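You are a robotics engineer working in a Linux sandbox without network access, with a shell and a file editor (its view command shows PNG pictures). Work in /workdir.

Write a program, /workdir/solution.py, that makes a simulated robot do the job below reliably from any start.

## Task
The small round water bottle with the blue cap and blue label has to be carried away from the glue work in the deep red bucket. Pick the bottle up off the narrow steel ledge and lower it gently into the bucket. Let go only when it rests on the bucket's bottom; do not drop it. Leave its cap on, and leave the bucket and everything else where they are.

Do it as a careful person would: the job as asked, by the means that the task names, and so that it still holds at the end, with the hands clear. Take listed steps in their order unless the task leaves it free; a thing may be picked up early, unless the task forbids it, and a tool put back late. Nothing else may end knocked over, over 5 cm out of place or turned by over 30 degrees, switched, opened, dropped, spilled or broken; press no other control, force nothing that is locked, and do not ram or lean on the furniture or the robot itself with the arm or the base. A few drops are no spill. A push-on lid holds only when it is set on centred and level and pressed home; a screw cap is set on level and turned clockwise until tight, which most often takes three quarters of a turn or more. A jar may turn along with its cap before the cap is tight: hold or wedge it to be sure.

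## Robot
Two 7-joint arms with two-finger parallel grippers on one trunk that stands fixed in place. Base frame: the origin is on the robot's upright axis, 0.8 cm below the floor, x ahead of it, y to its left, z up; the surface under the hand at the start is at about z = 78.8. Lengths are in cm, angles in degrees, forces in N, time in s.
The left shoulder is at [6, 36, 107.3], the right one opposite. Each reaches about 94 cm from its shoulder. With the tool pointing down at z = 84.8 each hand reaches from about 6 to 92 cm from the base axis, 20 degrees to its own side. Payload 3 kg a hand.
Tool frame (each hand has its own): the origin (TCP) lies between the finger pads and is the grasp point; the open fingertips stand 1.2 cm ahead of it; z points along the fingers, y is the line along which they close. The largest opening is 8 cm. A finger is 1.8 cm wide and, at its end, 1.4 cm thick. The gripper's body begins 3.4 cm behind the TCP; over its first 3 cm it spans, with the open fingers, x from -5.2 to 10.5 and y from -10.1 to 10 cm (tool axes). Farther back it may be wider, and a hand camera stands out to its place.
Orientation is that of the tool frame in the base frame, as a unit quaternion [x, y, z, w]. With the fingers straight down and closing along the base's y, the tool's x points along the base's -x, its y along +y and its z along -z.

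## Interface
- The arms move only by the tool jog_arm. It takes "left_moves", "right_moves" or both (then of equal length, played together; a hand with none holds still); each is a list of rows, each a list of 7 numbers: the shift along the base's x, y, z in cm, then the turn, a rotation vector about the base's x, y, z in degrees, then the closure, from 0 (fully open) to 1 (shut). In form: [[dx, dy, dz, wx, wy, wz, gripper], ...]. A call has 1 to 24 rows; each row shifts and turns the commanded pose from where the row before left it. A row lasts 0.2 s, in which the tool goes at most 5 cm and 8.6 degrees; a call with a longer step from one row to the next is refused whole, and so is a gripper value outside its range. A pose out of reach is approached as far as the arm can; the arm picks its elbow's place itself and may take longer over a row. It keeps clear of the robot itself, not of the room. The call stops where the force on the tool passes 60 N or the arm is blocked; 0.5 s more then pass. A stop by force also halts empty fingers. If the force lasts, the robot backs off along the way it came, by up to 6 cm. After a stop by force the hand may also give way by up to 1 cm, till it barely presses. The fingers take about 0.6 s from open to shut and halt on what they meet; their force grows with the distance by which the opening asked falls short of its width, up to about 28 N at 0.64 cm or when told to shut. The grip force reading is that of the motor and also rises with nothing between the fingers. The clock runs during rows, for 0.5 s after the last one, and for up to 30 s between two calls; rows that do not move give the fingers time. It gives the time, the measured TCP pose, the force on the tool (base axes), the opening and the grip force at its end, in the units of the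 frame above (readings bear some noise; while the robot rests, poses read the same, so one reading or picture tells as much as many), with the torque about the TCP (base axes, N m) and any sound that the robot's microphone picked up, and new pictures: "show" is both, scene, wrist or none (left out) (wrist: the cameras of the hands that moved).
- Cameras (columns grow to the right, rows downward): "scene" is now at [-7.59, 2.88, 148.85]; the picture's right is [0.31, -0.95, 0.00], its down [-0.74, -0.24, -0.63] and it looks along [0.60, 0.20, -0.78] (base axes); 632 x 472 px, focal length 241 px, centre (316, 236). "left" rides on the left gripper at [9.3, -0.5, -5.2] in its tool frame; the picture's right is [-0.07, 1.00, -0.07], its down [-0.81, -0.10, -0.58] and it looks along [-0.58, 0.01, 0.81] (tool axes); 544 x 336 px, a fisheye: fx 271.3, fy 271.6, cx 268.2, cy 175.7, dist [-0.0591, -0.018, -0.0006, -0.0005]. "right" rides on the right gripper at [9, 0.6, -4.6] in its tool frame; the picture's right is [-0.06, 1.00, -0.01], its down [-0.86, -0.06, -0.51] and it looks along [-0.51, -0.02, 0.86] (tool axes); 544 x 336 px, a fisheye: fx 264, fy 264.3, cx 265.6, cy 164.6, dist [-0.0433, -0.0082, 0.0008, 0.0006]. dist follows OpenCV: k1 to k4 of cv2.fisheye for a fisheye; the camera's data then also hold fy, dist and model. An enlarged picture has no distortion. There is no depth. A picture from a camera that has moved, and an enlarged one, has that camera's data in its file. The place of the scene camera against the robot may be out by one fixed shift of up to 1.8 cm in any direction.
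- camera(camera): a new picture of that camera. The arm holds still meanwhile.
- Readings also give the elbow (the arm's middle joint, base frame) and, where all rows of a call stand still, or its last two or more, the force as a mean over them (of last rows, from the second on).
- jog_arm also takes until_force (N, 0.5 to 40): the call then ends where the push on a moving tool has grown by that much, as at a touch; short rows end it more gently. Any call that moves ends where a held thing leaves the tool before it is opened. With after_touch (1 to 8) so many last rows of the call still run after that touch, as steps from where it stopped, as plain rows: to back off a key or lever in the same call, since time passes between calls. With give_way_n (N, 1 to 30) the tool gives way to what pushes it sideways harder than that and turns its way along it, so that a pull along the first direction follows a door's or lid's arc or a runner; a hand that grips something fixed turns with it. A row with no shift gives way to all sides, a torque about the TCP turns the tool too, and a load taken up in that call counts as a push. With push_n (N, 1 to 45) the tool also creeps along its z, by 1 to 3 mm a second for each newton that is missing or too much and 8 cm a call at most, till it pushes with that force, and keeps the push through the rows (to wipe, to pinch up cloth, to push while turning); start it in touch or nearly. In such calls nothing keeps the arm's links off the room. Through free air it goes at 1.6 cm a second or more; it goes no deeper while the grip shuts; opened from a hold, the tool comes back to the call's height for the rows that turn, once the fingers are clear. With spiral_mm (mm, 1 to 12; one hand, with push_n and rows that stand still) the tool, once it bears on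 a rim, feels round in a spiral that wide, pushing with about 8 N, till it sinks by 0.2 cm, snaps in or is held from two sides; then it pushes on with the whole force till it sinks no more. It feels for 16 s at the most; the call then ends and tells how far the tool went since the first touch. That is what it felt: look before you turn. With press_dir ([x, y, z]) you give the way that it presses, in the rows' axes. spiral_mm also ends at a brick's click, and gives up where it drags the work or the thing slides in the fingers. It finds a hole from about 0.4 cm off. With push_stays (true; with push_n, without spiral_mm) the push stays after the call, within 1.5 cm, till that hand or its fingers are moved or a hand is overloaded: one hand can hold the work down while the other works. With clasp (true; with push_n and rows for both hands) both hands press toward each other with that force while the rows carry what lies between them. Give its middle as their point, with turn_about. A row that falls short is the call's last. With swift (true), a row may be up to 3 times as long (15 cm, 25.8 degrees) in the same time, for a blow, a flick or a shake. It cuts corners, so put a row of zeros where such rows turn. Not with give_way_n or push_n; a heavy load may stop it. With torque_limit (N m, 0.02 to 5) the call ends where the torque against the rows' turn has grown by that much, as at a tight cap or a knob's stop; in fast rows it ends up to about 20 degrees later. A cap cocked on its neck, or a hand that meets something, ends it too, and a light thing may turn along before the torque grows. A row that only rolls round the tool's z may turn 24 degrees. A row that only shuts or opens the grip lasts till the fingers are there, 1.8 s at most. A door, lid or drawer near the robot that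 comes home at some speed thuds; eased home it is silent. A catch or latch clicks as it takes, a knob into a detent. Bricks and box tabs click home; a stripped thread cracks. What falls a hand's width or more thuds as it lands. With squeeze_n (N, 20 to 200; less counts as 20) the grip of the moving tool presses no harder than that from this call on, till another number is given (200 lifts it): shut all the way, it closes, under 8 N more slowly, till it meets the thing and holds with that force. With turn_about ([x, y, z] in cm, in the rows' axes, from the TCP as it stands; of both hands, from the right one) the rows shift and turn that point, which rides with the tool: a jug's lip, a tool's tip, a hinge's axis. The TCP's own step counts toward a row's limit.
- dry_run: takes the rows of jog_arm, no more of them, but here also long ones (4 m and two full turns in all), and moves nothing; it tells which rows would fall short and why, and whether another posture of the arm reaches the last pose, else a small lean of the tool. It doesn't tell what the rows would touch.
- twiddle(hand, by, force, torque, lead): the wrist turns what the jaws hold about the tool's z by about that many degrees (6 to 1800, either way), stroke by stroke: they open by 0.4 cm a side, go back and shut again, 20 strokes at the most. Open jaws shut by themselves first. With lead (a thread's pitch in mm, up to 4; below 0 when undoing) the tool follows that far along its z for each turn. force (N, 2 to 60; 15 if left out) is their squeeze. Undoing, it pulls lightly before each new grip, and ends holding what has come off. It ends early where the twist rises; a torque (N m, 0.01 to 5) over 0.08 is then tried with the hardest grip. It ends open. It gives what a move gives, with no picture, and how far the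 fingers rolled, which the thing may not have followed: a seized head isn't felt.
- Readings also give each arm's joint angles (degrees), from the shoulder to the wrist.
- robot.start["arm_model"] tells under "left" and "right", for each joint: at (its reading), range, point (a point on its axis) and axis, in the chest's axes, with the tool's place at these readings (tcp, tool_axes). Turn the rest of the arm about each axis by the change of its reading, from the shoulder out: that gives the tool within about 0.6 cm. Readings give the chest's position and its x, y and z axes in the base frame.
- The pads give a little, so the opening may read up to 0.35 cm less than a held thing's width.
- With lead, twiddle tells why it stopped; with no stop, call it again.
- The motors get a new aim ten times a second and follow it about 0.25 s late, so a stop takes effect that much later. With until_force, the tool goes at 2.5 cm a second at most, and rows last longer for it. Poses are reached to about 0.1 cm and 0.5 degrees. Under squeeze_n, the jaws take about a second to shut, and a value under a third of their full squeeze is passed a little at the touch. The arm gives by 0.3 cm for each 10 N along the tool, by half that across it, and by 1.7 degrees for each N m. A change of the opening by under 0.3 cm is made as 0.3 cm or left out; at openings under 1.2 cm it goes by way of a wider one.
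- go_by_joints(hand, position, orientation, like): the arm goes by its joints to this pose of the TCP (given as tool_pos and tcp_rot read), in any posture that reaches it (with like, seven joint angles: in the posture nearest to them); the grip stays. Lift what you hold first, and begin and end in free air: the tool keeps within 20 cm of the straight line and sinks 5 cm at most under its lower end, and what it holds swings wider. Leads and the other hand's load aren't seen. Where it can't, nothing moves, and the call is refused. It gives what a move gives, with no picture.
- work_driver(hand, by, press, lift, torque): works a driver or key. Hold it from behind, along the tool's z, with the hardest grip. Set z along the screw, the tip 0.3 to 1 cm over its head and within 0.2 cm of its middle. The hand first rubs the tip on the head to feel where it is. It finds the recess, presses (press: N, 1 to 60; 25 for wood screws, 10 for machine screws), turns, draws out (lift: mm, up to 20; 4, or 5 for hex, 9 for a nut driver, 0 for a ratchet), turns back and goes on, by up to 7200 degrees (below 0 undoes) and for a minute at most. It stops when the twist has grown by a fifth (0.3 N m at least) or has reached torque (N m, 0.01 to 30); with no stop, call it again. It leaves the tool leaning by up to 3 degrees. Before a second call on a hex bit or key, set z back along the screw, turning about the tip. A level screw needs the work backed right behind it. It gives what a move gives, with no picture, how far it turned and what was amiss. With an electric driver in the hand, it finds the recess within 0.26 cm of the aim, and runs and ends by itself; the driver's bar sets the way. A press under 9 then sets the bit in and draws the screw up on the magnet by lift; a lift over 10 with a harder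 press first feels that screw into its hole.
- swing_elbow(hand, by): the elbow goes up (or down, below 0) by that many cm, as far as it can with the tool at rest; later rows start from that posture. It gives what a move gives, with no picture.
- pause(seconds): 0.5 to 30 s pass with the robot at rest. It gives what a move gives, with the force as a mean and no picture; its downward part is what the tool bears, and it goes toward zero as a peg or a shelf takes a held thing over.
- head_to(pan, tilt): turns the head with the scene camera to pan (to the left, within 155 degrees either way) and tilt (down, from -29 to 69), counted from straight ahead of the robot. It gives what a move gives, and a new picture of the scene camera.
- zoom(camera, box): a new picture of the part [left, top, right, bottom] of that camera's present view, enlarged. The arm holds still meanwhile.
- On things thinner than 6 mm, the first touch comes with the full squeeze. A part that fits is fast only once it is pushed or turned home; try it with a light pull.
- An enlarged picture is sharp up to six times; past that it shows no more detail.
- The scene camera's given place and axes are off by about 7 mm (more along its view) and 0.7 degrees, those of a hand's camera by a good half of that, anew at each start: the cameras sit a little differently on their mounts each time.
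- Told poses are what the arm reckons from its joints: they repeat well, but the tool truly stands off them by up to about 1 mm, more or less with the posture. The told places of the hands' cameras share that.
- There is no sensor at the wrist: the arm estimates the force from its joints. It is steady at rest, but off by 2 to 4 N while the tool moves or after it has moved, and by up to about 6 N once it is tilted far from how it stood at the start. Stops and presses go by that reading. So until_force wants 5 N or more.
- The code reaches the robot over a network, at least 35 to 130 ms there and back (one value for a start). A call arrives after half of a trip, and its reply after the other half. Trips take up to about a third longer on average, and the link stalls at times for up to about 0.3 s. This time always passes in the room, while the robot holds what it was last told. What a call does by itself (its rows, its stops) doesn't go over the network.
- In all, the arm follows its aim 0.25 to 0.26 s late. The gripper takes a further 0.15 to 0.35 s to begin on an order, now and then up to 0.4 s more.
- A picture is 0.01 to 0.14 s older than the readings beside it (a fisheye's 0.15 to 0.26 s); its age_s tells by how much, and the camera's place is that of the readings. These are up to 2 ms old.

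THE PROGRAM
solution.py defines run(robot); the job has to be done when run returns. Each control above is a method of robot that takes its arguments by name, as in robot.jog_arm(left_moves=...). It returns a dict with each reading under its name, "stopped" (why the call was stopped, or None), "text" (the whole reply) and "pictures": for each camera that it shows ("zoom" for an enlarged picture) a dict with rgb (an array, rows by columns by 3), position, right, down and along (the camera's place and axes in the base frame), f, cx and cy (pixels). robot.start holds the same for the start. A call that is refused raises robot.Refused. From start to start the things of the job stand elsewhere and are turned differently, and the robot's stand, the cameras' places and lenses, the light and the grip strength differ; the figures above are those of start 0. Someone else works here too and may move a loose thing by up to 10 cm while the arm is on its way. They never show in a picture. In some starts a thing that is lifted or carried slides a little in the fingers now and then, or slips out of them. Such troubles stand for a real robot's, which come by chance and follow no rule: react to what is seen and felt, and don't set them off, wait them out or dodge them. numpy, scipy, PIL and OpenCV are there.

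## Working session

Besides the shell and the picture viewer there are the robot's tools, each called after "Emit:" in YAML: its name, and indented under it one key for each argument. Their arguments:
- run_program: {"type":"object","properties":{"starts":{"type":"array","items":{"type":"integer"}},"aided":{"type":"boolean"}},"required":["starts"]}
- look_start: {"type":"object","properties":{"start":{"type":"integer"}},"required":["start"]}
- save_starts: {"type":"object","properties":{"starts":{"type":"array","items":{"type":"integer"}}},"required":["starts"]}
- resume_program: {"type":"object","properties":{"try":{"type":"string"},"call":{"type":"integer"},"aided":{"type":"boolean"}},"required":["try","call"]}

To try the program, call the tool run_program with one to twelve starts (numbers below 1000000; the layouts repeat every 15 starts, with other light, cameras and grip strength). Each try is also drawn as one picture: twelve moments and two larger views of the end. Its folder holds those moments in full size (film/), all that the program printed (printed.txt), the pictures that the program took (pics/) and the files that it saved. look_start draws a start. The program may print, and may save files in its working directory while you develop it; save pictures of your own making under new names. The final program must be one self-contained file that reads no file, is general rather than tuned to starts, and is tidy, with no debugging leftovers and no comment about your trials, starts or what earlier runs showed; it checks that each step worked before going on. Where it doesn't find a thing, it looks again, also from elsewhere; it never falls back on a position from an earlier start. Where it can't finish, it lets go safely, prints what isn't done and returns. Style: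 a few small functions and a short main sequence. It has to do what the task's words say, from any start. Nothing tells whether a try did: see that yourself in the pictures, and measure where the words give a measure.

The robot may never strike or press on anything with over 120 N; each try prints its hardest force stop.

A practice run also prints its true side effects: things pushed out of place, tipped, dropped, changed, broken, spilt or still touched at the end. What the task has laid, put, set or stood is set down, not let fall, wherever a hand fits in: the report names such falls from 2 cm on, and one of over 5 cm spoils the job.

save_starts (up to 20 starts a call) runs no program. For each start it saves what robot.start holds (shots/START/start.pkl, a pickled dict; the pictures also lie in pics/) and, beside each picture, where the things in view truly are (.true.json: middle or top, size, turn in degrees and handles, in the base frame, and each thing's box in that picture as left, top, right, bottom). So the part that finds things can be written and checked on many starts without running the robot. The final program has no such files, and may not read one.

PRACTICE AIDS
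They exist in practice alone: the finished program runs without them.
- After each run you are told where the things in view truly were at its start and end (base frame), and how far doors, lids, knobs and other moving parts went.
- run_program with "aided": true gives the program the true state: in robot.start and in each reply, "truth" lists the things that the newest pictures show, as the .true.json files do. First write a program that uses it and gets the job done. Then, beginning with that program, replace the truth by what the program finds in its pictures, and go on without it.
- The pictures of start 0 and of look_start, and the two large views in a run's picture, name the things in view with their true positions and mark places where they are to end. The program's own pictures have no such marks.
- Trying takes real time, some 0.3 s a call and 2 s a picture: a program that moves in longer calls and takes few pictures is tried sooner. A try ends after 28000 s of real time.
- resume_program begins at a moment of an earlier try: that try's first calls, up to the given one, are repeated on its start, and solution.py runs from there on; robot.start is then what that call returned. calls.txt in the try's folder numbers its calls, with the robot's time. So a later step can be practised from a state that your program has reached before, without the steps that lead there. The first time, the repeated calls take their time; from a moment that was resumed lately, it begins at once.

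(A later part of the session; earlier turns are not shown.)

View /workdir/m0.png

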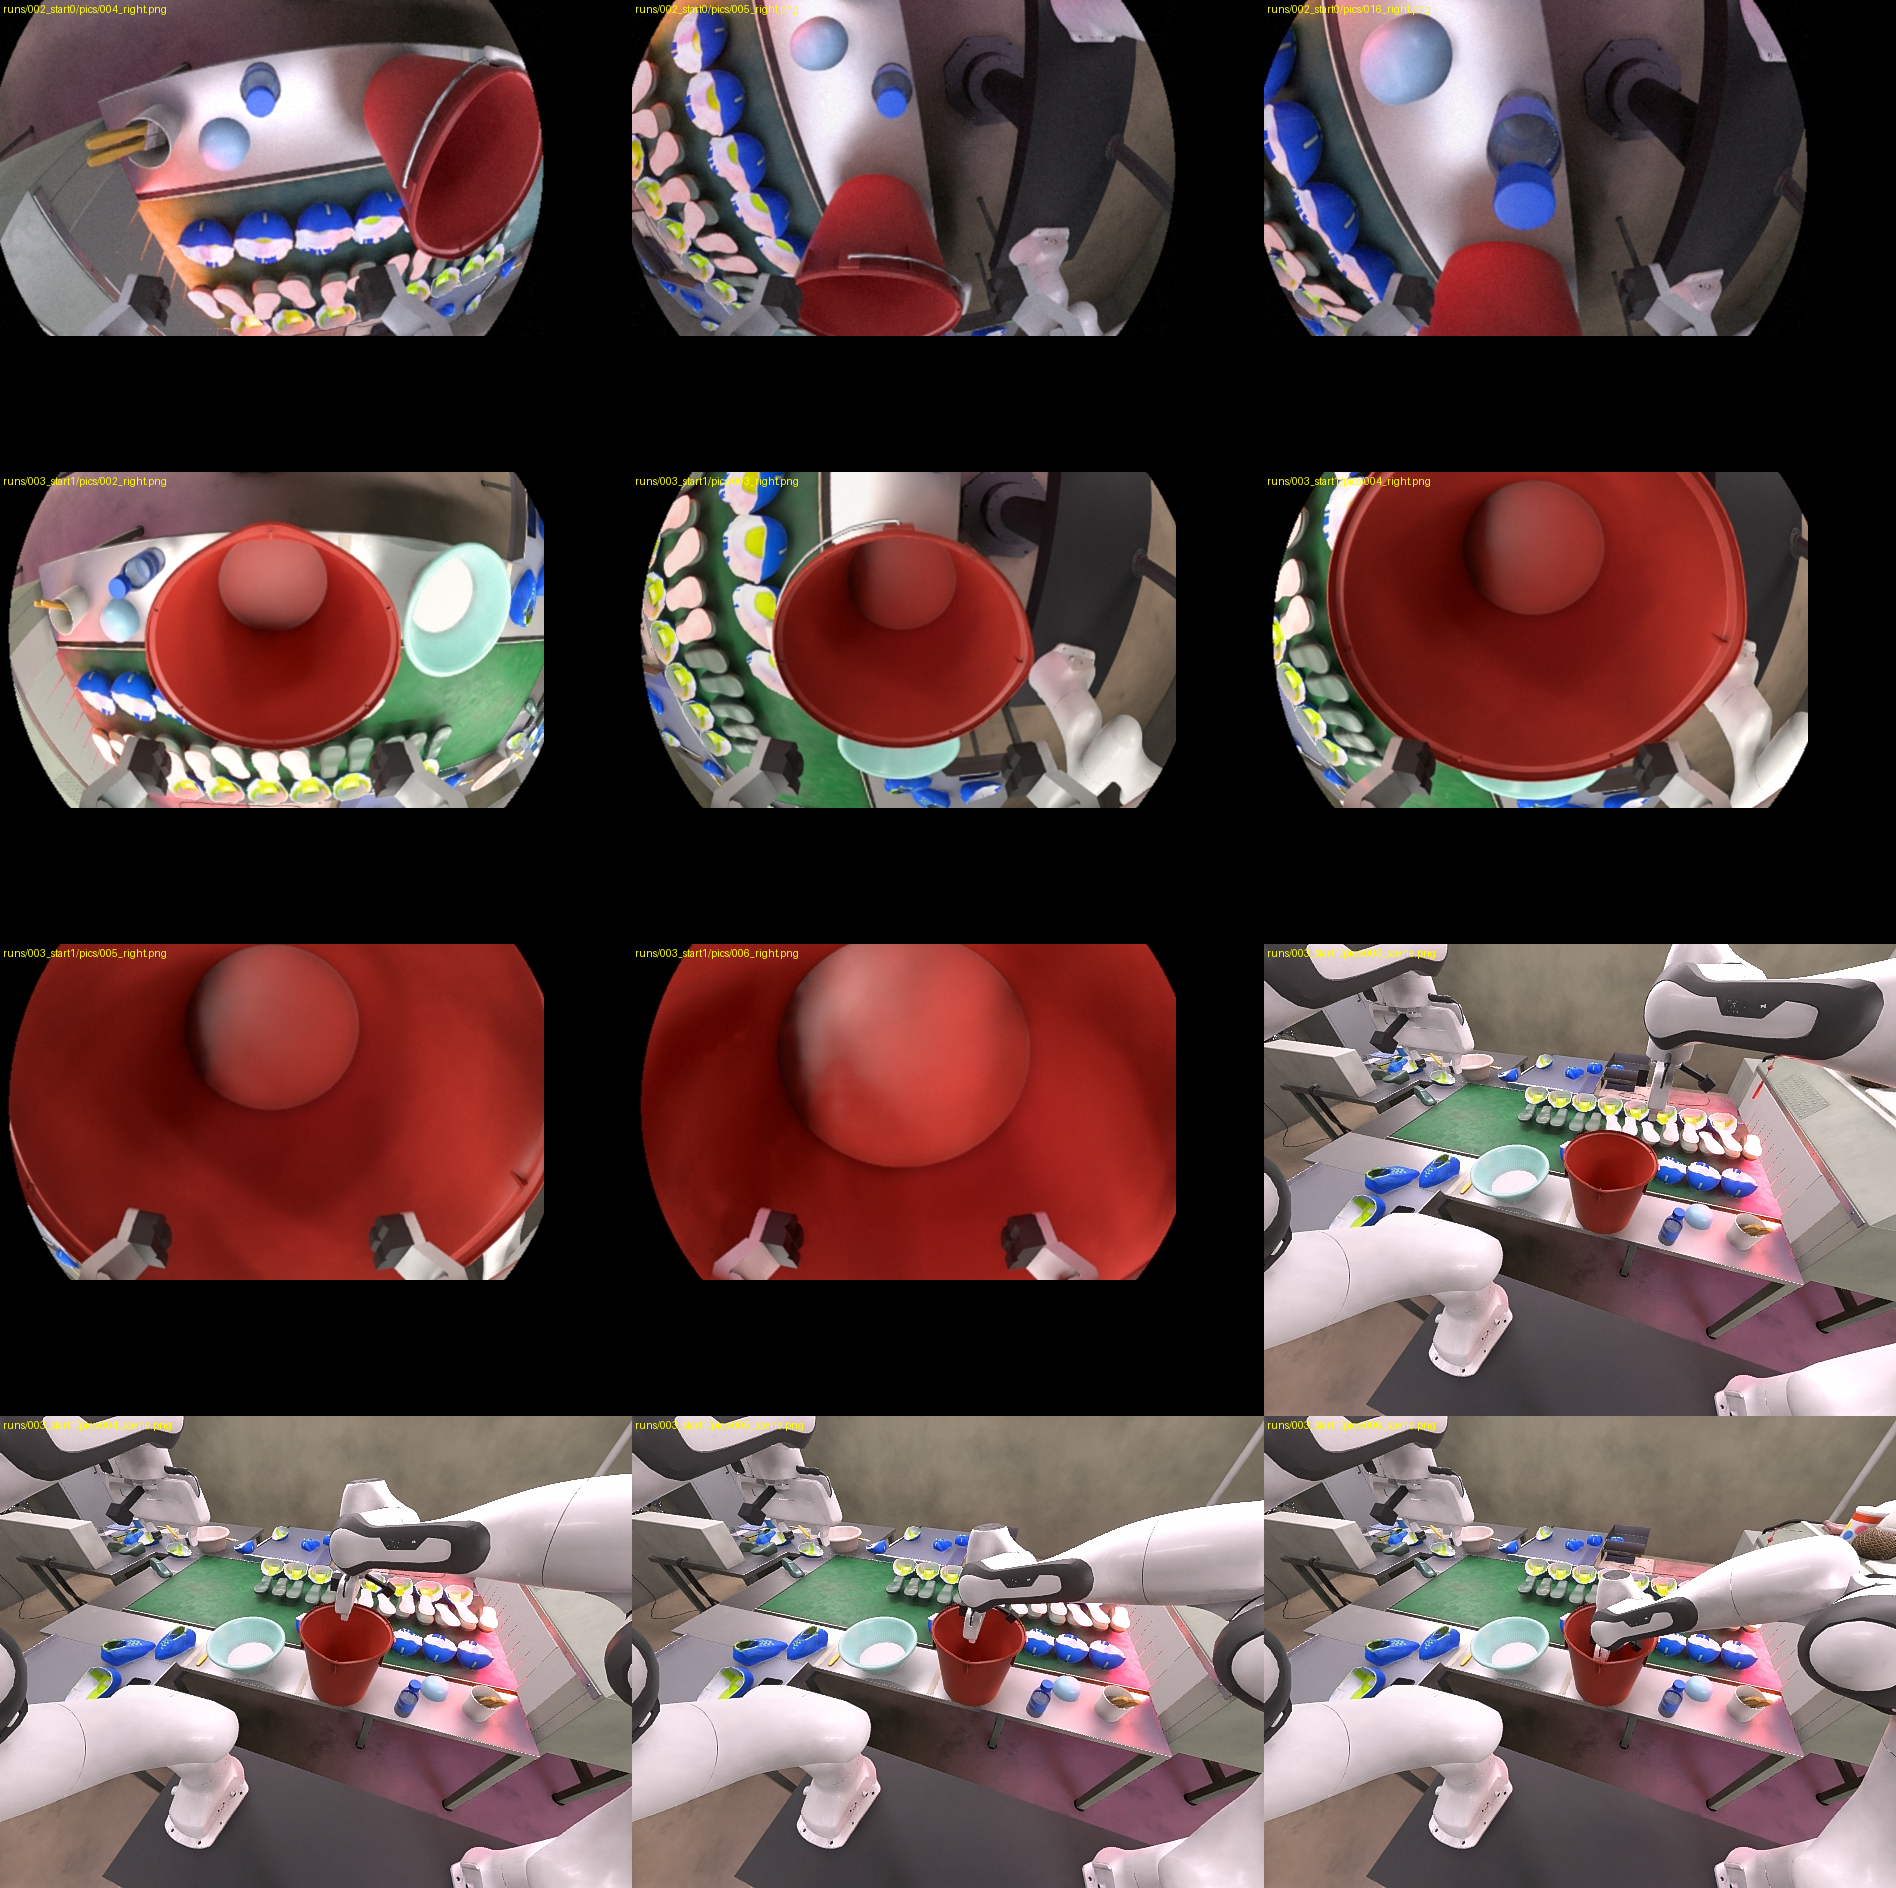

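```bash
cd /workdir; cat > solution.py <<'E'
import numpy as np, pickle
from scipy.spatial.transform import Rotation as R
def run(robot):
    st=robot.start
    T={}
    log=[]
    def note(r,tag):
        for t in r.get('truth',[]): T[t['name']]=t
        log.append((tag,r,dict(T)))
        s=''
        for n in ['small water bottle','screw cap','red bucket']:
            t=[t for t in r.get('truth',[]) if t['name']==n]
            if t: s+=f" {n[-6:]} {t[0]['centre']} {t[0]['yaw']} {t[0]['tilt']}"
        if 't' in r: print(tag,r['t'],r['right_tool_pos'],r['right_ft_force'],r['right_finger_gap'],r['right_finger_force'],r['stopped'],s,[ (k,v) for k,v in r.items() if 'sound' in k or 'hear' in k])
    note(st,'start')
    cur=[st]
    def move(tag,pos,yaw,g=0,show='wrist',step=3,hand='right',**kw):
        s=cur[0]
        d=np.array(pos)-s[hand+'_tool_pos']
        w=((R.from_euler('z',yaw,degrees=True)*R.from_quat([0,1,0,0]))*R.from_quat(s[hand+'_tcp_rot']).inv()).as_rotvec(degrees=True)
        n=min(24,int(max(np.linalg.norm(d)/step,np.linalg.norm(w)/8))+1)
        a={hand+'_moves':[[*(d/n),*(w/n),g]]*n}
        if show!='none': a['show']=show
        r=cur[0]=robot.jog_arm(**a,**kw); note(r,tag); return r
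    B=lambda: np.array(T['small water bottle']['centre'])
    K=lambda: np.array(T['red bucket']['centre'])
    note(robot.head_to(pan=0,tilt=46),'head')
    p=log[-1][1]['pictures']['scene']; f=p['f']
    note(robot.zoom(camera='scene',box=[int(316-.6*f),int(236-.45*f),int(316+.6*f),int(236+.45*f)]),'headzoom')
    z0=T['small water bottle']['foot_top_z'][0]
    move('left',[35,50,130],0,hand='left',show='none')
    d=(K()-B())[:2]; d/=np.linalg.norm(d); yaw=np.degrees(np.arctan2(d[1],d[0]))
    move('bview',[*(K()[:2]-7*d),z0+44],yaw)
    move('high',[*B()[:2],z0+40],yaw)
    d=(K()-B())[:2]; d/=np.linalg.norm(d); yaw=np.degrees(np.arctan2(d[1],d[0]))
    move('mid',[*B()[:2],z0+30],yaw)
    d=(K()-B())[:2]; d/=np.linalg.norm(d); yaw=np.degrees(np.arctan2(d[1],d[0]))
    move('low',[*B()[:2],z0+19],yaw)
    d=(K()-B())[:2]; d/=np.linalg.norm(d); yaw=np.degrees(np.arctan2(d[1],d[0]))
    move('low2',[*B()[:2],z0+17.5],yaw)
    move('at',[*B()[:2],z0+14.2],yaw,step=1)
    r=cur[0]=robot.jog_arm(right_moves=[[0]*6+[1]]*2,show='wrist'); note(r,'shut')
    move('lift1',[*B()[:2],z0+16],yaw,1,step=1)
    move('lift2',[*B()[:2],z0+44],yaw,1,show='both')
    move('bview2',[*(K()[:2]-6*d),z0+44],yaw,1)
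    move('over',[*(K()[:2]+.7*d),z0+36],yaw,1)
    move('in',[*(K()[:2]+.7*d),z0+17],yaw,1,step=2)
    r=move('touch',[*(K()[:2]+.7*d),z0+13.5],yaw,1,step=.2,until_force=6)
    print(r['text'])
    r=robot.pause(seconds=.5); note(r,'pause')
    r=cur[0]=robot.jog_arm(right_moves=[[0]*6+[0]]*2,show='wrist'); note(r,'open')
    move('out',[*(K()[:2]+.7*d),z0+40],yaw,0,step=2)
    pickle.dump(log,open('log.pkl','wb'))
E
cp solution.py aided1.py
```

```text
(no output)
```

Emit:
run_program:
  starts: [0,1,2,3,4,5,6,7,8,9,10,11]
  aided: true

```text
start 0: the program ran to its end; ended at 38 s after 19 calls; force stops 0; side effects: none; picture: runs/004_start0/film.png
truly, at the start (base frame, cm): small water bottle middle [46.2, -17.9, 86.2], turned -91.0 degrees; red bucket middle [51.5, 10.9, 92.0], turned -87.0 degrees; red bucket handle middle [38.3, 10.3, 102.6], turned to 93.0 degrees (shut 93.0, open -93.0); screw cap middle [46.2, -17.9, 93.1], turned -91.0 degrees; brush in the cup middle [53.5, -39.8, 87.1], turned 65.0 degrees; brush in the cup middle [50.8, -38.8, 87.0], turned 66.0 degrees; small white box middle [64.4, -64.5, 117.4], turned 106.0 degrees
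truly, at the end (base frame, cm): small water bottle middle [51.6, 11.6, 86.6], turned -91.0 degrees; red bucket middle [51.5, 10.9, 92.0], turned -87.0 degrees; red bucket handle middle [38.3, 10.3, 102.6], turned to 93.0 degrees (shut 93.0, open -93.0); screw cap middle [51.6, 11.6, 93.5], turned -91.0 degrees
truly, parts that move: red bucket handle turns from 93 (shut) to -93 (open) degrees: 93 at the start, 93 to 93 on the way, 93 at the end; ninth entry curtain strip turns from 0 (shut) to 60 (open) degrees: -0 at the start, -0 to -0 on the way, -0 at the end
 [51.5, 10.9, 92.0] -87.0 0 []
lift2 20.8 [46.17, -17.89, 122.79] [1.1, -0.4, -1.9] 3.35 28.4 None  bottle [46.1, -17.9, 116.1] -91.0 0 ew cap [46.2, -17.9, 123.0] -91.0 0 bucket [51.5, 10.9, 92.0] -87.0 0 []
bview2 23.1 [50.35, 5.03, 122.82] [0.2, -1.2, -1.7] 3.35 27.6 None  bottle [50.4, 5.1, 116.1] -90.0 0 ew cap [50.4, 5.1, 123.0] -90.0 0 bucket [51.5, 10.9, 92.0] -87.0 0 []
over 24.5 [51.74, 11.62, 114.85] [-0.5, -2.2, -2.8] 3.35 28.2 None  bottle [51.7, 11.6, 108.1] -91.0 0 ew cap [51.8, 11.6, 115.1] -91.0 0 bucket [51.5, 10.9, 92.0] -87.0 0 []
in 27.2 [51.63, 11.51, 95.78] [0.9, 0.7, -1.5] 3.35 28.2 None  bottle [51.6, 11.6, 89.1] -91.0 0 ew cap [51.6, 11.5, 96.0] -91.0 0 bucket [51.5, 10.9, 92.0] -87.0 0 []
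touch 31.3 [51.64, 11.58, 93.3] [0.1, 0.5, -2.4] 3.35 28.1 stopped in row 16 (right hand): the force on the tool changed by as much as was asked; the commanded pose now lies on the row's line, as far along as the tool got  bottle [51.6, 11.6, 86.6] -91.0 0 ew cap [51.6, 11.6, 93.5] -91.0 0 bucket [51.5, 10.9, 92.0] -87.0 0 []
t: 31.3
left_tool_pos: [35.0, 49.98, 130.02]
left_tcp_rot: [0.0, 1.0, 0.0, 0.0]
left_ft_force: [-1.0, -1.6, -0.8]
left_torque: [-0.09, 0.12, 0.02]
left_finger_gap: 8.0
left_finger_force: 0.1
left_joint angles: [-2.6, -40.6, -13.7, 120.4, -9.0, 99.3, -14.6]
left_elbow: [-8.59, 37.3, 136.51]
right_tool_pos: [51.64, 11.58, 93.3]
right_tcp_rot: [-0.639, 0.769, 0.0, 0.0]
right_ft_force: [0.1, 0.5, -2.4]
right_torque: [-0.06, 0.04, 0.0]
right_finger_gap: 3.35
right_finger_force: 28.1
right_joint angles: [29.6, 29.0, 18.7, 100.7, -11.3, 52.2, -26.2]
right_elbow: [23.89, -22.71, 131.2]
right joints allow a turn about the tool's z of: [160.0, -200.0]
chest position: [-0.0, -0.0, 107.3]
chest axes: [[1.0, 0.0, 0.0], [0.0, 1.0, 0.0], [0.0, 0.0, 1.0]]
head pan, tilt: [0.0, 46.1]
stopped in row 16 (right hand): the force on the tool changed by as much as was asked; the commanded pose now lies on the row's line, as far along as the tool got
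pause 32.4 [51.63, 11.58, 93.3] [0.1, 0.5, -2.0] 3.35 27.5 None  bottle [51.6, 11.6, 86.6] -91.0 0 ew cap [51.6, 11.6, 93.5] -91.0 0 bucket [51.5, 10.9, 92.0] -87.0 0 []
open 34.2 [51.63, 11.58, 93.3] [0.1, 0.5, -2.0] 8.0 0.0 None  bottle [51.6, 11.6, 86.6] -91.0 0 ew cap [51.6, 11.6, 93.5] -91.0 0 bucket [51.5, 10.9, 92.0] -87.0 0 []
out 37.5 [51.54, 11.55, 118.77] [1.3, -0.7, -2.2] 8.0 0.1 None  bottle [51.6, 11.6, 86.6] -91.0 0 ew cap [51.6, 11.6, 93.5] -91.0 0 bucket [51.5, 10.9, 92.0] -87.0 0 []

start 1: the program ran to its end; ended at 36 s after 19 calls; force stops 0; side effects: none; picture: runs/004_start1/film.png
truly, at the start (base frame, cm): small water bottle middle [43.1, -12.1, 85.9], turned -165.0 degrees; red bucket middle [48.1, 11.3, 91.7], turned 92.0 degrees; red bucket handle middle [61.4, 11.7, 102.3], turned to 93.0 degrees (shut 93.0, open -93.0); screw cap middle [43.1, -12.1, 92.8], turned -165.0 degrees
truly, at the end (base frame, cm): small water bottle middle [48.3, 12.0, 86.3], turned -165.0 degrees; red bucket middle [48.1, 11.3, 91.7], turned 92.0 degrees; red bucket handle middle [61.4, 11.7, 102.3], turned to 93.0 degrees (shut 93.0, open -93.0); screw cap middle [48.3, 12.0, 93.2], turned -165.0 degrees
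truly, parts that move: red bucket handle turns from 93 (shut) to -93 (open) degrees: 93 at the start, 93 to 93 on the way, 93 at the end
1.7] 92.0 0 []
lift2 19.3 [43.06, -12.0, 122.48] [0.4, -0.7, -0.5] 3.34 55.0 None  bottle [43.0, -12.0, 115.7] -165.0 0 ew cap [43.0, -12.0, 122.6] -165.0 0 bucket [48.1, 11.3, 91.7] 92.0 0 []
bview2 21.2 [46.87, 5.48, 122.63] [0.0, -2.2, -2.0] 3.34 54.9 None  bottle [46.9, 5.5, 115.8] -165.0 0 ew cap [46.8, 5.5, 122.7] -165.0 0 bucket [48.1, 11.3, 91.7] 92.0 0 []
over 22.8 [48.2, 12.03, 114.35] [0.5, -0.8, -0.3] 3.34 54.5 None  bottle [48.2, 12.1, 107.5] -165.0 0 ew cap [48.2, 12.0, 114.5] -165.0 0 bucket [48.1, 11.3, 91.7] 92.0 0 []
in 25.4 [48.24, 11.96, 95.64] [0.4, -0.8, -1.0] 3.34 55.1 None  bottle [48.2, 12.0, 88.8] -165.0 0 ew cap [48.2, 12.0, 95.8] -165.0 0 bucket [48.1, 11.3, 91.7] 92.0 0 []
touch 29.3 [48.29, 11.98, 93.07] [0.6, -1.2, 0.3] 3.34 54.7 stopped in row 16 (right hand): the force on the tool changed by as much as was asked; the commanded pose now lies on the row's line, as far along as the tool got  bottle [48.3, 12.0, 86.3] -165.0 0 ew cap [48.2, 12.0, 93.2] -165.0 0 bucket [48.1, 11.3, 91.7] 92.0 0 []
t: 29.3
left_tool_pos: [35.05, 50.05, 130.04]
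left_tcp_rot: [0.0, 1.0, 0.0, -0.001]
left_ft_force: [1.8, 0.1, -1.6]
left_torque: [-0.16, 0.1, 0.05]
left_finger_gap: 8.02
left_finger_force: 0.0
left_joint angles: [-2.2, -40.6, -14.0, 120.3, -9.2, 99.4, -14.5]
left_elbow: [-8.5, 37.39, 136.5]
right_tool_pos: [48.29, 11.98, 93.07]
right_tcp_rot: [-0.628, 0.778, -0.001, 0.0]
right_ft_force: [0.6, -1.2, 0.3]
right_torque: [0.08, -0.05, -0.17]
right_finger_gap: 3.34
right_finger_force: 54.7
right_joint angles: [33.6, 25.6, 16.5, 106.0, -9.3, 49.6, -23.2]
right_elbow: [22.01, -22.6, 132.4]
right joints allow a turn about the tool's z of: [150.0, -210.0]
chest position: [0.01, -0.0, 107.29]
chest axes: [[1.0, 0.0, 0.0], [0.0, 1.0, 0.0], [0.0, 0.0, 1.0]]
head pan, tilt: [-0.1, 45.9]
stopped in row 16 (right hand): the force on the tool changed by as much as was asked; the commanded pose now lies on the row's line, as far along as the tool got
pause 30.4 [48.29, 11.98, 93.07] [0.5, -1.0, 0.5] 3.34 55.3 None  bottle [48.3, 12.0, 86.3] -165.0 0 ew cap [48.2, 12.0, 93.2] -165.0 0 bucket [48.1, 11.3, 91.7] 92.0 0 []
open 32.4 [48.2, 11.98, 93.06] [1.5, -0.8, 1.1] 8.02 0.0 None  bottle [48.3, 12.0, 86.3] -165.0 0 ew cap [48.3, 12.0, 93.2] -165.0 0 bucket [48.1, 11.3, 91.7] 92.0 0 []
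out 35.7 [48.2, 12.02, 118.47] [-0.2, -0.9, 0.2] 8.02 0.1 None  bottle [48.3, 12.0, 86.3] -165.0 0 ew cap [48.3, 12.0, 93.2] -165.0 0 bucket [48.1, 11.3, 91.7] 92.0 0 []

start 2: the program ran to its end; ended at 36 s after 19 calls; force stops 0; side effects: none; picture: runs/004_start2/film.png
truly, at the start (base frame, cm): small water bottle middle [65.5, -7.0, 84.4], turned 132.0 degrees; red bucket middle [54.0, 12.4, 90.3], turned 94.0 degrees; red bucket handle middle [67.2, 13.3, 100.8], turned to 93.0 degrees (shut 93.0, open -93.0)
truly, at the end (base frame, cm): small water bottle middle [53.7, 12.9, 84.8], turned 132.0 degrees; red bucket middle [54.0, 12.4, 90.3], turned 94.0 degrees; red bucket handle middle [67.2, 13.3, 100.8], turned to 93.0 degrees (shut 93.0, open -93.0); screw cap middle [53.7, 12.9, 91.8], turned 132.0 degrees
truly, parts that move: red bucket handle turns from 93 (shut) to -93 (open) degrees: 93 at the start, 93 to 93 on the way, 93 at the end
132.0 0 bucket [54.0, 12.4, 90.3] 94.0 0 []
lift2 20.0 [65.67, -7.13, 120.92] [0.5, -0.5, -1.5] 3.36 65.0 None  bottle [65.7, -7.2, 114.1] 132.0 0 ew cap [65.7, -7.2, 121.1] 132.0 0 bucket [54.0, 12.4, 90.3] 94.0 0 []
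bview2 21.8 [57.0, 7.2, 121.09] [0.8, -0.7, -0.9] 3.36 65.1 None  bottle [57.0, 7.1, 114.3] 132.0 0 ew cap [57.0, 7.1, 121.2] 132.0 0 bucket [54.0, 12.4, 90.3] 94.0 0 []
over 23.4 [53.62, 13.12, 112.95] [0.2, 0.4, -0.3] 3.36 65.2 None  bottle [53.6, 13.1, 106.1] 132.0 0 ew cap [53.7, 13.0, 113.1] 132.0 0 bucket [54.0, 12.4, 90.3] 94.0 0 []
in 25.9 [53.62, 12.94, 93.91] [0.1, -0.4, -0.5] 3.36 64.8 None  bottle [53.7, 12.9, 87.1] 132.0 0 ew cap [53.7, 12.9, 94.1] 132.0 0 bucket [54.0, 12.4, 90.3] 94.0 0 []
touch 29.6 [53.68, 12.93, 91.63] [0.7, -0.5, 1.3] 3.36 64.6 stopped in row 16 (right hand): the force on the tool changed by as much as was asked; the commanded pose now lies on the row's line, as far along as the tool got  bottle [53.7, 12.9, 84.8] 132.0 0 ew cap [53.7, 12.9, 91.8] 132.0 0 bucket [54.0, 12.4, 90.3] 94.0 0 []
t: 29.6
left_tool_pos: [34.94, 50.01, 130.0]
left_tcp_rot: [0.0, 1.0, 0.0, 0.0]
left_ft_force: [0.4, -0.2, 0.3]
left_torque: [0.06, -0.04, 0.02]
left_finger_gap: 8.0
left_finger_force: 0.0
left_joint angles: [1.5, -41.5, -16.1, 120.5, -10.7, 99.7, -12.5]
left_elbow: [-8.9, 38.72, 136.19]
right_tool_pos: [53.68, 12.93, 91.63]
right_tcp_rot: [0.869, -0.496, 0.001, 0.0]
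right_ft_force: [0.7, -0.5, 1.3]
right_torque: [0.02, 0.16, -0.12]
right_finger_gap: 3.36
right_finger_force: 64.6
right_joint angles: [31.7, 34.1, 16.6, 94.7, -11.8, 52.8, -67.9]
right_elbow: [25.4, -21.3, 129.02]
right joints allow a turn about the tool's z of: [220.0, -160.0]
chest position: [-0.01, 0.01, 107.3]
chest axes: [[1.0, 0.0, 0.0], [0.0, 1.0, 0.0], [0.0, 0.0, 1.0]]
head pan, tilt: [0.1, 45.9]
stopped in row 16 (right hand): the force on the tool changed by as much as was asked; the commanded pose now lies on the row's line, as far along as the tool got
pause 30.7 [53.68, 12.94, 91.63] [0.6, -0.2, 1.6] 3.36 64.9 None  bottle [53.7, 12.9, 84.8] 132.0 0 ew cap [53.7, 12.9, 91.8] 132.0 0 bucket [54.0, 12.4, 90.3] 94.0 0 []
open 32.3 [53.68, 12.93, 91.62] [0.8, -0.5, 1.4] 8.0 0.0 None  bottle [53.7, 12.9, 84.8] 132.0 0 ew cap [53.7, 12.9, 91.8] 132.0 0 bucket [54.0, 12.4, 90.3] 94.0 0 []
out 35.5 [53.64, 13.1, 116.98] [0.3, 0.2, 0.2] 8.0 0.1 None  bottle [53.7, 12.9, 84.8] 132.0 0 ew cap [53.7, 12.9, 91.8] 132.0 0 bucket [54.0, 12.4, 90.3] 94.0 0 []

start 3: the program ran to its end; ended at 34 s after 19 calls; force stops 0; side effects: none; picture: runs/004_start3/film.png
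truly, at the start (base frame, cm): small water bottle middle [63.8, -5.0, 85.4], turned -159.0 degrees; red bucket middle [54.7, 15.9, 91.2], turned 91.0 degrees; red bucket handle middle [68.0, 16.1, 101.8], turned to 93.0 degrees (shut 93.0, open -93.0); screw cap middle [63.8, -5.0, 92.3], turned -159.0 degrees
truly, at the end (base frame, cm): small water bottle middle [54.3, 16.7, 85.8], turned -159.0 degrees; red bucket middle [54.7, 15.9, 91.2], turned 91.0 degrees; red bucket handle middle [68.0, 16.1, 101.8], turned to 93.0 degrees (shut 93.0, open -93.0); screw cap middle [54.3, 16.7, 92.7], turned -159.0 degrees
truly, parts that move: red bucket handle turns from 93 (shut) to -93 (open) degrees: 93 at the start, 93 to 93 on the way, 93 at the end
 91.0 0 []
lift2 19.0 [63.81, -4.96, 122.01] [0.2, 0.8, -2.9] 3.35 25.6 None  bottle [63.8, -4.9, 115.2] -160.0 0 ew cap [63.8, -4.9, 122.2] -160.0 0 bucket [54.7, 15.9, 91.2] 91.0 0 []
bview2 20.7 [57.08, 10.41, 122.01] [0.7, 0.7, -2.7] 3.35 25.6 None  bottle [57.1, 10.5, 115.2] -159.0 0 ew cap [57.1, 10.4, 122.2] -159.0 0 bucket [54.7, 15.9, 91.2] 91.0 0 []
over 22.1 [54.49, 16.56, 113.98] [1.0, 0.3, -2.8] 3.35 25.9 None  bottle [54.4, 16.5, 107.2] -159.0 0 ew cap [54.5, 16.6, 114.1] -159.0 0 bucket [54.7, 15.9, 91.2] 91.0 0 []
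in 24.7 [54.39, 16.55, 94.93] [0.6, 1.0, -1.4] 3.35 26.0 None  bottle [54.3, 16.6, 88.1] -160.0 0 ew cap [54.4, 16.6, 95.1] -160.0 0 bucket [54.7, 15.9, 91.2] 91.0 0 []
touch 28.5 [54.37, 16.63, 92.57] [0.9, -0.8, -1.0] 3.35 25.7 stopped in row 16 (right hand): the force on the tool changed by as much as was asked; the commanded pose now lies on the row's line, as far along as the tool got  bottle [54.3, 16.7, 85.8] -159.0 0 ew cap [54.3, 16.6, 92.8] -159.0 0 bucket [54.7, 15.9, 91.2] 91.0 0 []
t: 28.5
left_tool_pos: [34.96, 50.04, 129.95]
left_tcp_rot: [-0.003, 1.0, 0.0, 0.0]
left_ft_force: [-0.5, -0.2, 1.3]
left_torque: [-0.05, 0.09, -0.12]
left_finger_gap: 8.0
left_finger_force: 0.1
left_joint angles: [-3.7, -40.6, -13.2, 120.7, -8.6, 99.1, -14.9]
left_elbow: [-8.59, 36.89, 136.48]
right_tool_pos: [54.37, 16.63, 92.57]
right_tcp_rot: [0.837, -0.547, 0.0, 0.001]
right_ft_force: [0.9, -0.8, -1.0]
right_torque: [-0.17, 0.1, 0.07]
right_finger_gap: 3.35
right_finger_force: 25.7
right_joint angles: [36.1, 38.9, 14.4, 84.6, -10.6, 57.9, -60.6]
right_elbow: [25.78, -19.01, 126.9]
right joints allow a turn about the tool's z of: [200.0, -160.0]
chest position: [0.01, -0.0, 107.29]
chest axes: [[1.0, 0.0, 0.0], [0.0, 1.0, 0.0], [0.0, 0.0, 1.0]]
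head pan, tilt: [0.0, 46.0]
stopped in row 16 (right hand): the force on the tool changed by as much as was asked; the commanded pose now lies on the row's line, as far along as the tool got
pause 29.6 [54.37, 16.63, 92.57] [0.8, -0.8, -0.9] 3.35 26.0 None  bottle [54.3, 16.7, 85.8] -159.0 0 ew cap [54.3, 16.6, 92.8] -159.0 0 bucket [54.7, 15.9, 91.2] 91.0 0 []
open 31.2 [54.37, 16.54, 92.6] [0.2, -0.6, -1.0] 7.96 0.0 None  bottle [54.3, 16.7, 85.8] -159.0 0 ew cap [54.3, 16.7, 92.7] -159.0 0 bucket [54.7, 15.9, 91.2] 91.0 0 []
out 34.3 [54.35, 16.55, 117.91] [0.9, -0.5, -0.6] 7.96 0.0 None  bottle [54.3, 16.7, 85.8] -159.0 0 ew cap [54.3, 16.7, 92.7] -159.0 0 bucket [54.7, 15.9, 91.2] 91.0 0 []

start 4: the program ran to its end; ended at 34 s after 19 calls; force stops 0; side effects: none; picture: runs/004_start4/film.png
truly, at the start (base frame, cm): small water bottle middle [48.2, -13.4, 85.7], turned 0.0 degrees; red bucket middle [55.6, 6.7, 91.5], turned 86.0 degrees; screw cap middle [48.2, -13.4, 92.6], turned 0.0 degrees; red bucket handle middle [68.8, 5.7, 102.1], turned to 93.0 degrees (shut 93.0, open -93.0); brush in the cup middle [56.2, -37.2, 86.5], turned 18.0 degrees
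truly, at the end (base frame, cm): small water bottle middle [56.0, 7.3, 86.1], turned 0.0 degrees; red bucket middle [55.6, 6.7, 91.5], turned 86.0 degrees; red bucket handle middle [68.8, 5.7, 102.1], turned to 93.0 degrees (shut 93.0, open -93.0); screw cap middle [56.0, 7.3, 93.0], turned 0.0 degrees
truly, parts that move: red bucket handle turns from 93 (shut) to -93 (open) degrees: 93 at the start, 93 to 93 on the way, 93 at the end
[48.3, -13.3, 87.6] 0.0 1 ew cap [48.2, -13.3, 94.5] 0.0 1 bucket [55.6, 6.7, 91.5] 86.0 0 []
lift2 18.4 [48.39, -13.32, 122.38] [0.2, 0.1, -0.3] 3.33 59.3 None  bottle [48.4, -13.2, 115.6] 0.0 0 ew cap [48.4, -13.2, 122.6] 0.0 0 bucket [55.6, 6.7, 91.5] 86.0 0 []
bview2 20.2 [53.52, 1.14, 122.23] [-0.1, -0.2, -1.0] 3.33 59.0 None  bottle [53.6, 1.2, 115.5] 0.0 0 ew cap [53.5, 1.2, 122.4] 0.0 0 bucket [55.6, 6.7, 91.5] 86.0 0 []
over 21.5 [55.84, 7.37, 114.35] [-0.4, 0.2, 0.8] 3.33 59.1 None  bottle [55.9, 7.4, 107.6] 0.0 1 ew cap [55.9, 7.4, 114.6] 0.0 1 bucket [55.6, 6.7, 91.5] 86.0 0 []
in 24.1 [55.88, 7.32, 95.25] [0.3, 1.3, -1.3] 3.33 58.9 None  bottle [55.9, 7.4, 88.5] 0.0 0 ew cap [55.9, 7.4, 95.5] 0.0 0 bucket [55.6, 6.7, 91.5] 86.0 0 []
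touch 27.9 [55.93, 7.29, 92.85] [-0.5, 0.5, 1.9] 3.33 58.7 stopped in row 16 (right hand): the force on the tool changed by as much as was asked; the commanded pose now lies on the row's line, as far along as the tool got  bottle [56.0, 7.4, 86.1] 0.0 0 ew cap [55.9, 7.4, 93.1] 0.0 0 bucket [55.6, 6.7, 91.5] 86.0 0 []
t: 27.9
left_tool_pos: [34.99, 49.99, 130.05]
left_tcp_rot: [0.0, 1.0, 0.0, -0.001]
left_ft_force: [1.0, 0.5, 0.2]
left_torque: [-0.02, 0.03, 0.15]
left_finger_gap: 8.01
left_finger_force: 0.0
left_joint angles: [7.1, -42.5, -19.2, 120.1, -13.0, 100.5, -9.7]
left_elbow: [-9.1, 40.59, 135.89]
right_tool_pos: [55.93, 7.29, 92.85]
right_tcp_rot: [-0.571, 0.821, 0.001, 0.0]
right_ft_force: [-0.5, 0.5, 1.9]
right_torque: [-0.1, 0.0, -0.09]
right_finger_gap: 3.33
right_finger_force: 58.7
right_joint angles: [28.2, 29.1, 14.4, 100.4, -8.7, 51.7, -23.3]
right_elbow: [24.7, -23.6, 130.98]
right joints allow a turn about the tool's z of: [180.0, -210.0]
chest position: [-0.0, 0.0, 107.32]
chest axes: [[1.0, 0.0, 0.0], [0.0, 1.0, 0.0], [0.0, 0.0, 1.0]]
head pan, tilt: [-0.1, 45.9]
stopped in row 16 (right hand): the force on the tool changed by as much as was asked; the commanded pose now lies on the row's line, as far along as the tool got
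pause 28.9 [55.93, 7.29, 92.85] [-0.5, 0.5, 2.3] 3.33 59.1 None  bottle [56.0, 7.4, 86.1] 0.0 0 ew cap [55.9, 7.4, 93.1] 0.0 0 bucket [55.6, 6.7, 91.5] 86.0 0 []
open 30.7 [55.83, 7.3, 92.84] [0.2, 0.2, 0.8] 8.01 0.1 None  bottle [56.0, 7.3, 86.1] 0.0 0 ew cap [56.0, 7.3, 93.0] 0.0 0 bucket [55.6, 6.7, 91.5] 86.0 0 []
out 33.9 [55.9, 7.33, 118.27] [-0.7, -0.3, 0.7] 8.01 0.0 None  bottle [56.0, 7.3, 86.1] 0.0 0 ew cap [56.0, 7.3, 93.0] 0.0 0 bucket [55.6, 6.7, 91.5] 86.0 0 []

start 5: the program ran to its end; ended at 35 s after 19 calls; force stops 0; side effects: none; picture: runs/004_start5/film.png
truly, at the start (base frame, cm): small water bottle middle [47.7, -17.9, 86.1], turned 89.0 degrees; red bucket middle [52.3, 4.6, 91.9], turned 84.0 degrees; red bucket handle middle [65.5, 3.2, 102.5], turned to 93.0 degrees (shut 93.0, open -93.0); screw cap middle [47.7, -17.9, 93.0], turned 89.0 degrees
truly, at the end (base frame, cm): small water bottle middle [52.4, 5.3, 86.5], turned 89.0 degrees; red bucket middle [52.3, 4.6, 91.9], turned 84.0 degrees; red bucket handle middle [65.5, 3.2, 102.5], turned to 93.0 degrees (shut 93.0, open -93.0); screw cap middle [52.4, 5.3, 93.4], turned 89.0 degrees
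truly, parts that move: red bucket handle turns from 93 (shut) to -93 (open) degrees: 93 at the start, 93 to 93 on the way, 93 at the end
 ew cap [47.7, -17.9, 94.9] 89.0 1 bucket [52.3, 4.6, 91.9] 84.0 0 []
lift2 19.6 [47.71, -17.79, 122.78] [0.3, -0.6, -2.8] 3.35 26.2 None  bottle [47.7, -17.8, 116.0] 89.0 0 ew cap [47.7, -17.8, 122.9] 89.0 0 bucket [52.3, 4.6, 91.9] 84.0 0 []
bview2 21.4 [51.05, -1.25, 122.63] [-0.6, 0.1, -2.4] 3.35 25.9 None  bottle [51.0, -1.2, 115.8] 89.0 0 ew cap [51.1, -1.3, 122.8] 89.0 0 bucket [52.3, 4.6, 91.9] 84.0 0 []
over 22.9 [52.5, 5.29, 114.72] [0.0, -0.4, -0.5] 3.35 26.1 None  bottle [52.5, 5.3, 107.9] 89.0 0 ew cap [52.5, 5.3, 114.9] 89.0 0 bucket [52.3, 4.6, 91.9] 84.0 0 []
in 25.5 [52.4, 5.3, 95.73] [-1.3, 0.7, -3.8] 3.35 26.2 None  bottle [52.4, 5.3, 88.9] 89.0 0 ew cap [52.4, 5.3, 95.9] 89.0 0 bucket [52.3, 4.6, 91.9] 84.0 0 []
touch 29.1 [52.44, 5.31, 93.26] [-0.7, 0.8, -1.4] 3.35 25.6 stopped in row 15 (right hand): the force on the tool changed by as much as was asked; the commanded pose now lies on the row's line, as far along as the tool got  bottle [52.4, 5.3, 86.5] 89.0 0 ew cap [52.4, 5.3, 93.4] 89.0 0 bucket [52.3, 4.6, 91.9] 84.0 0 []
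t: 29.1
left_tool_pos: [34.99, 50.01, 130.02]
left_tcp_rot: [0.0, 1.0, 0.0, 0.001]
left_ft_force: [0.0, 0.4, -0.9]
left_torque: [0.0, 0.07, 0.05]
left_finger_gap: 8.0
left_finger_force: 0.1
left_joint angles: [0.4, -41.3, -15.5, 120.4, -10.3, 99.6, -13.1]
left_elbow: [-8.81, 38.31, 136.3]
right_tool_pos: [52.44, 5.31, 93.26]
right_tcp_rot: [-0.632, 0.775, 0.001, -0.001]
right_ft_force: [-0.7, 0.8, -1.4]
right_torque: [-0.1, -0.12, 0.16]
right_finger_gap: 3.35
right_finger_force: 25.6
right_joint angles: [25.0, 22.7, 17.8, 110.3, -9.0, 48.4, -30.8]
right_elbow: [22.59, -25.51, 133.4]
right joints allow a turn about the tool's z of: [160.0, -200.0]
chest position: [0.01, -0.01, 107.29]
chest axes: [[1.0, 0.0, 0.0], [0.0, 1.0, 0.0], [0.0, 0.0, 1.0]]
head pan, tilt: [0.0, 46.1]
stopped in row 15 (right hand): the force on the tool changed by as much as was asked; the commanded pose now lies on the row's line, as far along as the tool got
pause 30.3 [52.44, 5.31, 93.26] [-0.6, 0.8, -1.3] 3.35 25.2 None  bottle [52.4, 5.3, 86.5] 89.0 0 ew cap [52.4, 5.3, 93.4] 89.0 0 bucket [52.3, 4.6, 91.9] 84.0 0 []
open 32.1 [52.46, 5.22, 93.3] [-0.5, 1.5, -1.2] 8.0 0.1 None  bottle [52.4, 5.3, 86.5] 89.0 0 ew cap [52.4, 5.3, 93.4] 89.0 0 bucket [52.3, 4.6, 91.9] 84.0 0 []
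out 35.4 [52.41, 5.37, 118.59] [1.5, 0.5, -0.1] 8.0 0.0 None  bottle [52.4, 5.3, 86.5] 89.0 0 ew cap [52.4, 5.3, 93.4] 89.0 0 bucket [52.3, 4.6, 91.9] 84.0 0 []

start 6: the program ran to its end; ended at 34 s after 19 calls; force stops 0; side effects: none; picture: runs/004_start6/film.png
truly, at the start (base frame, cm): small water bottle middle [54.6, -12.3, 86.3], turned 100.0 degrees; red bucket middle [52.8, 12.2, 92.1], turned 95.0 degrees; red bucket handle middle [66.0, 13.3, 102.7], turned to 93.0 degrees (shut 93.0, open -93.0); screw cap middle [54.6, -12.3, 93.2], turned 100.0 degrees
truly, at the end (base frame, cm): small water bottle middle [52.6, 12.9, 86.7], turned 99.0 degrees; red bucket middle [52.8, 12.2, 92.1], turned 95.0 degrees; red bucket handle middle [66.0, 13.3, 102.7], turned to 93.0 degrees (shut 93.0, open -93.0); screw cap middle [52.6, 12.9, 93.6], turned 99.0 degrees
truly, parts that move: red bucket handle turns from 93 (shut) to -93 (open) degrees: 93 at the start, 93 to 93 on the way, 93 at the end; ninth entry curtain strip turns from 0 (shut) to 60 (open) degrees: -0 at the start, -0 to -0 on the way, -0 at the end
0 bucket [52.8, 12.2, 92.1] 95.0 0 []
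lift2 18.6 [54.53, -12.36, 122.85] [1.3, -0.7, -2.0] 3.33 50.8 None  bottle [54.5, -12.3, 116.0] 100.0 0 ew cap [54.5, -12.3, 122.9] 100.0 0 bucket [52.8, 12.2, 92.1] 95.0 0 []
bview2 20.5 [53.19, 6.3, 122.96] [-1.0, -2.4, -0.8] 3.33 50.5 None  bottle [53.2, 6.4, 116.1] 100.0 0 ew cap [53.2, 6.3, 123.0] 100.0 0 bucket [52.8, 12.2, 92.1] 95.0 0 []
over 21.9 [52.8, 12.86, 115.01] [-0.4, -1.4, -0.5] 3.33 50.8 None  bottle [52.8, 12.9, 108.1] 100.0 0 ew cap [52.8, 12.9, 115.1] 100.0 0 bucket [52.8, 12.2, 92.1] 95.0 0 []
in 24.4 [52.69, 12.89, 95.86] [0.6, -1.3, -1.1] 3.33 51.2 None  bottle [52.7, 12.9, 89.0] 99.0 0 ew cap [52.7, 12.9, 95.9] 99.0 0 bucket [52.8, 12.2, 92.1] 95.0 0 []
touch 28.2 [52.75, 12.91, 93.6] [0.2, -1.2, 0.1] 3.33 51.4 stopped in row 15 (right hand): the force on the tool changed by as much as was asked; the commanded pose now lies on the row's line, as far along as the tool got  bottle [52.7, 12.9, 86.7] 99.0 0 ew cap [52.7, 12.9, 93.7] 99.0 0 bucket [52.8, 12.2, 92.1] 95.0 0 []
t: 28.2
left_tool_pos: [34.96, 49.99, 129.98]
left_tcp_rot: [0.0, 1.0, 0.0, -0.001]
left_ft_force: [-2.7, -0.8, 1.0]
left_torque: [-0.04, -0.57, -0.09]
left_finger_gap: 8.0
left_finger_force: 0.1
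left_joint angles: [-7.4, -40.1, -11.0, 120.6, -7.2, 98.9, -17.0]
left_elbow: [-8.19, 35.8, 136.69]
right_tool_pos: [52.75, 12.91, 93.6]
right_tcp_rot: [0.731, -0.683, -0.002, 0.003]
right_ft_force: [0.2, -1.2, 0.1]
right_torque: [0.13, -0.13, -0.07]
right_finger_gap: 3.33
right_finger_force: 51.4
right_joint angles: [29.7, 31.9, 19.4, 95.7, -12.1, 54.8, -40.4]
right_elbow: [24.89, -22.09, 129.99]
right joints allow a turn about the tool's z of: [170.0, -190.0]
chest position: [0.01, -0.02, 107.3]
chest axes: [[1.0, 0.0, 0.0], [0.0, 1.0, 0.0], [0.0, 0.0, 1.0]]
head pan, tilt: [0.0, 46.1]
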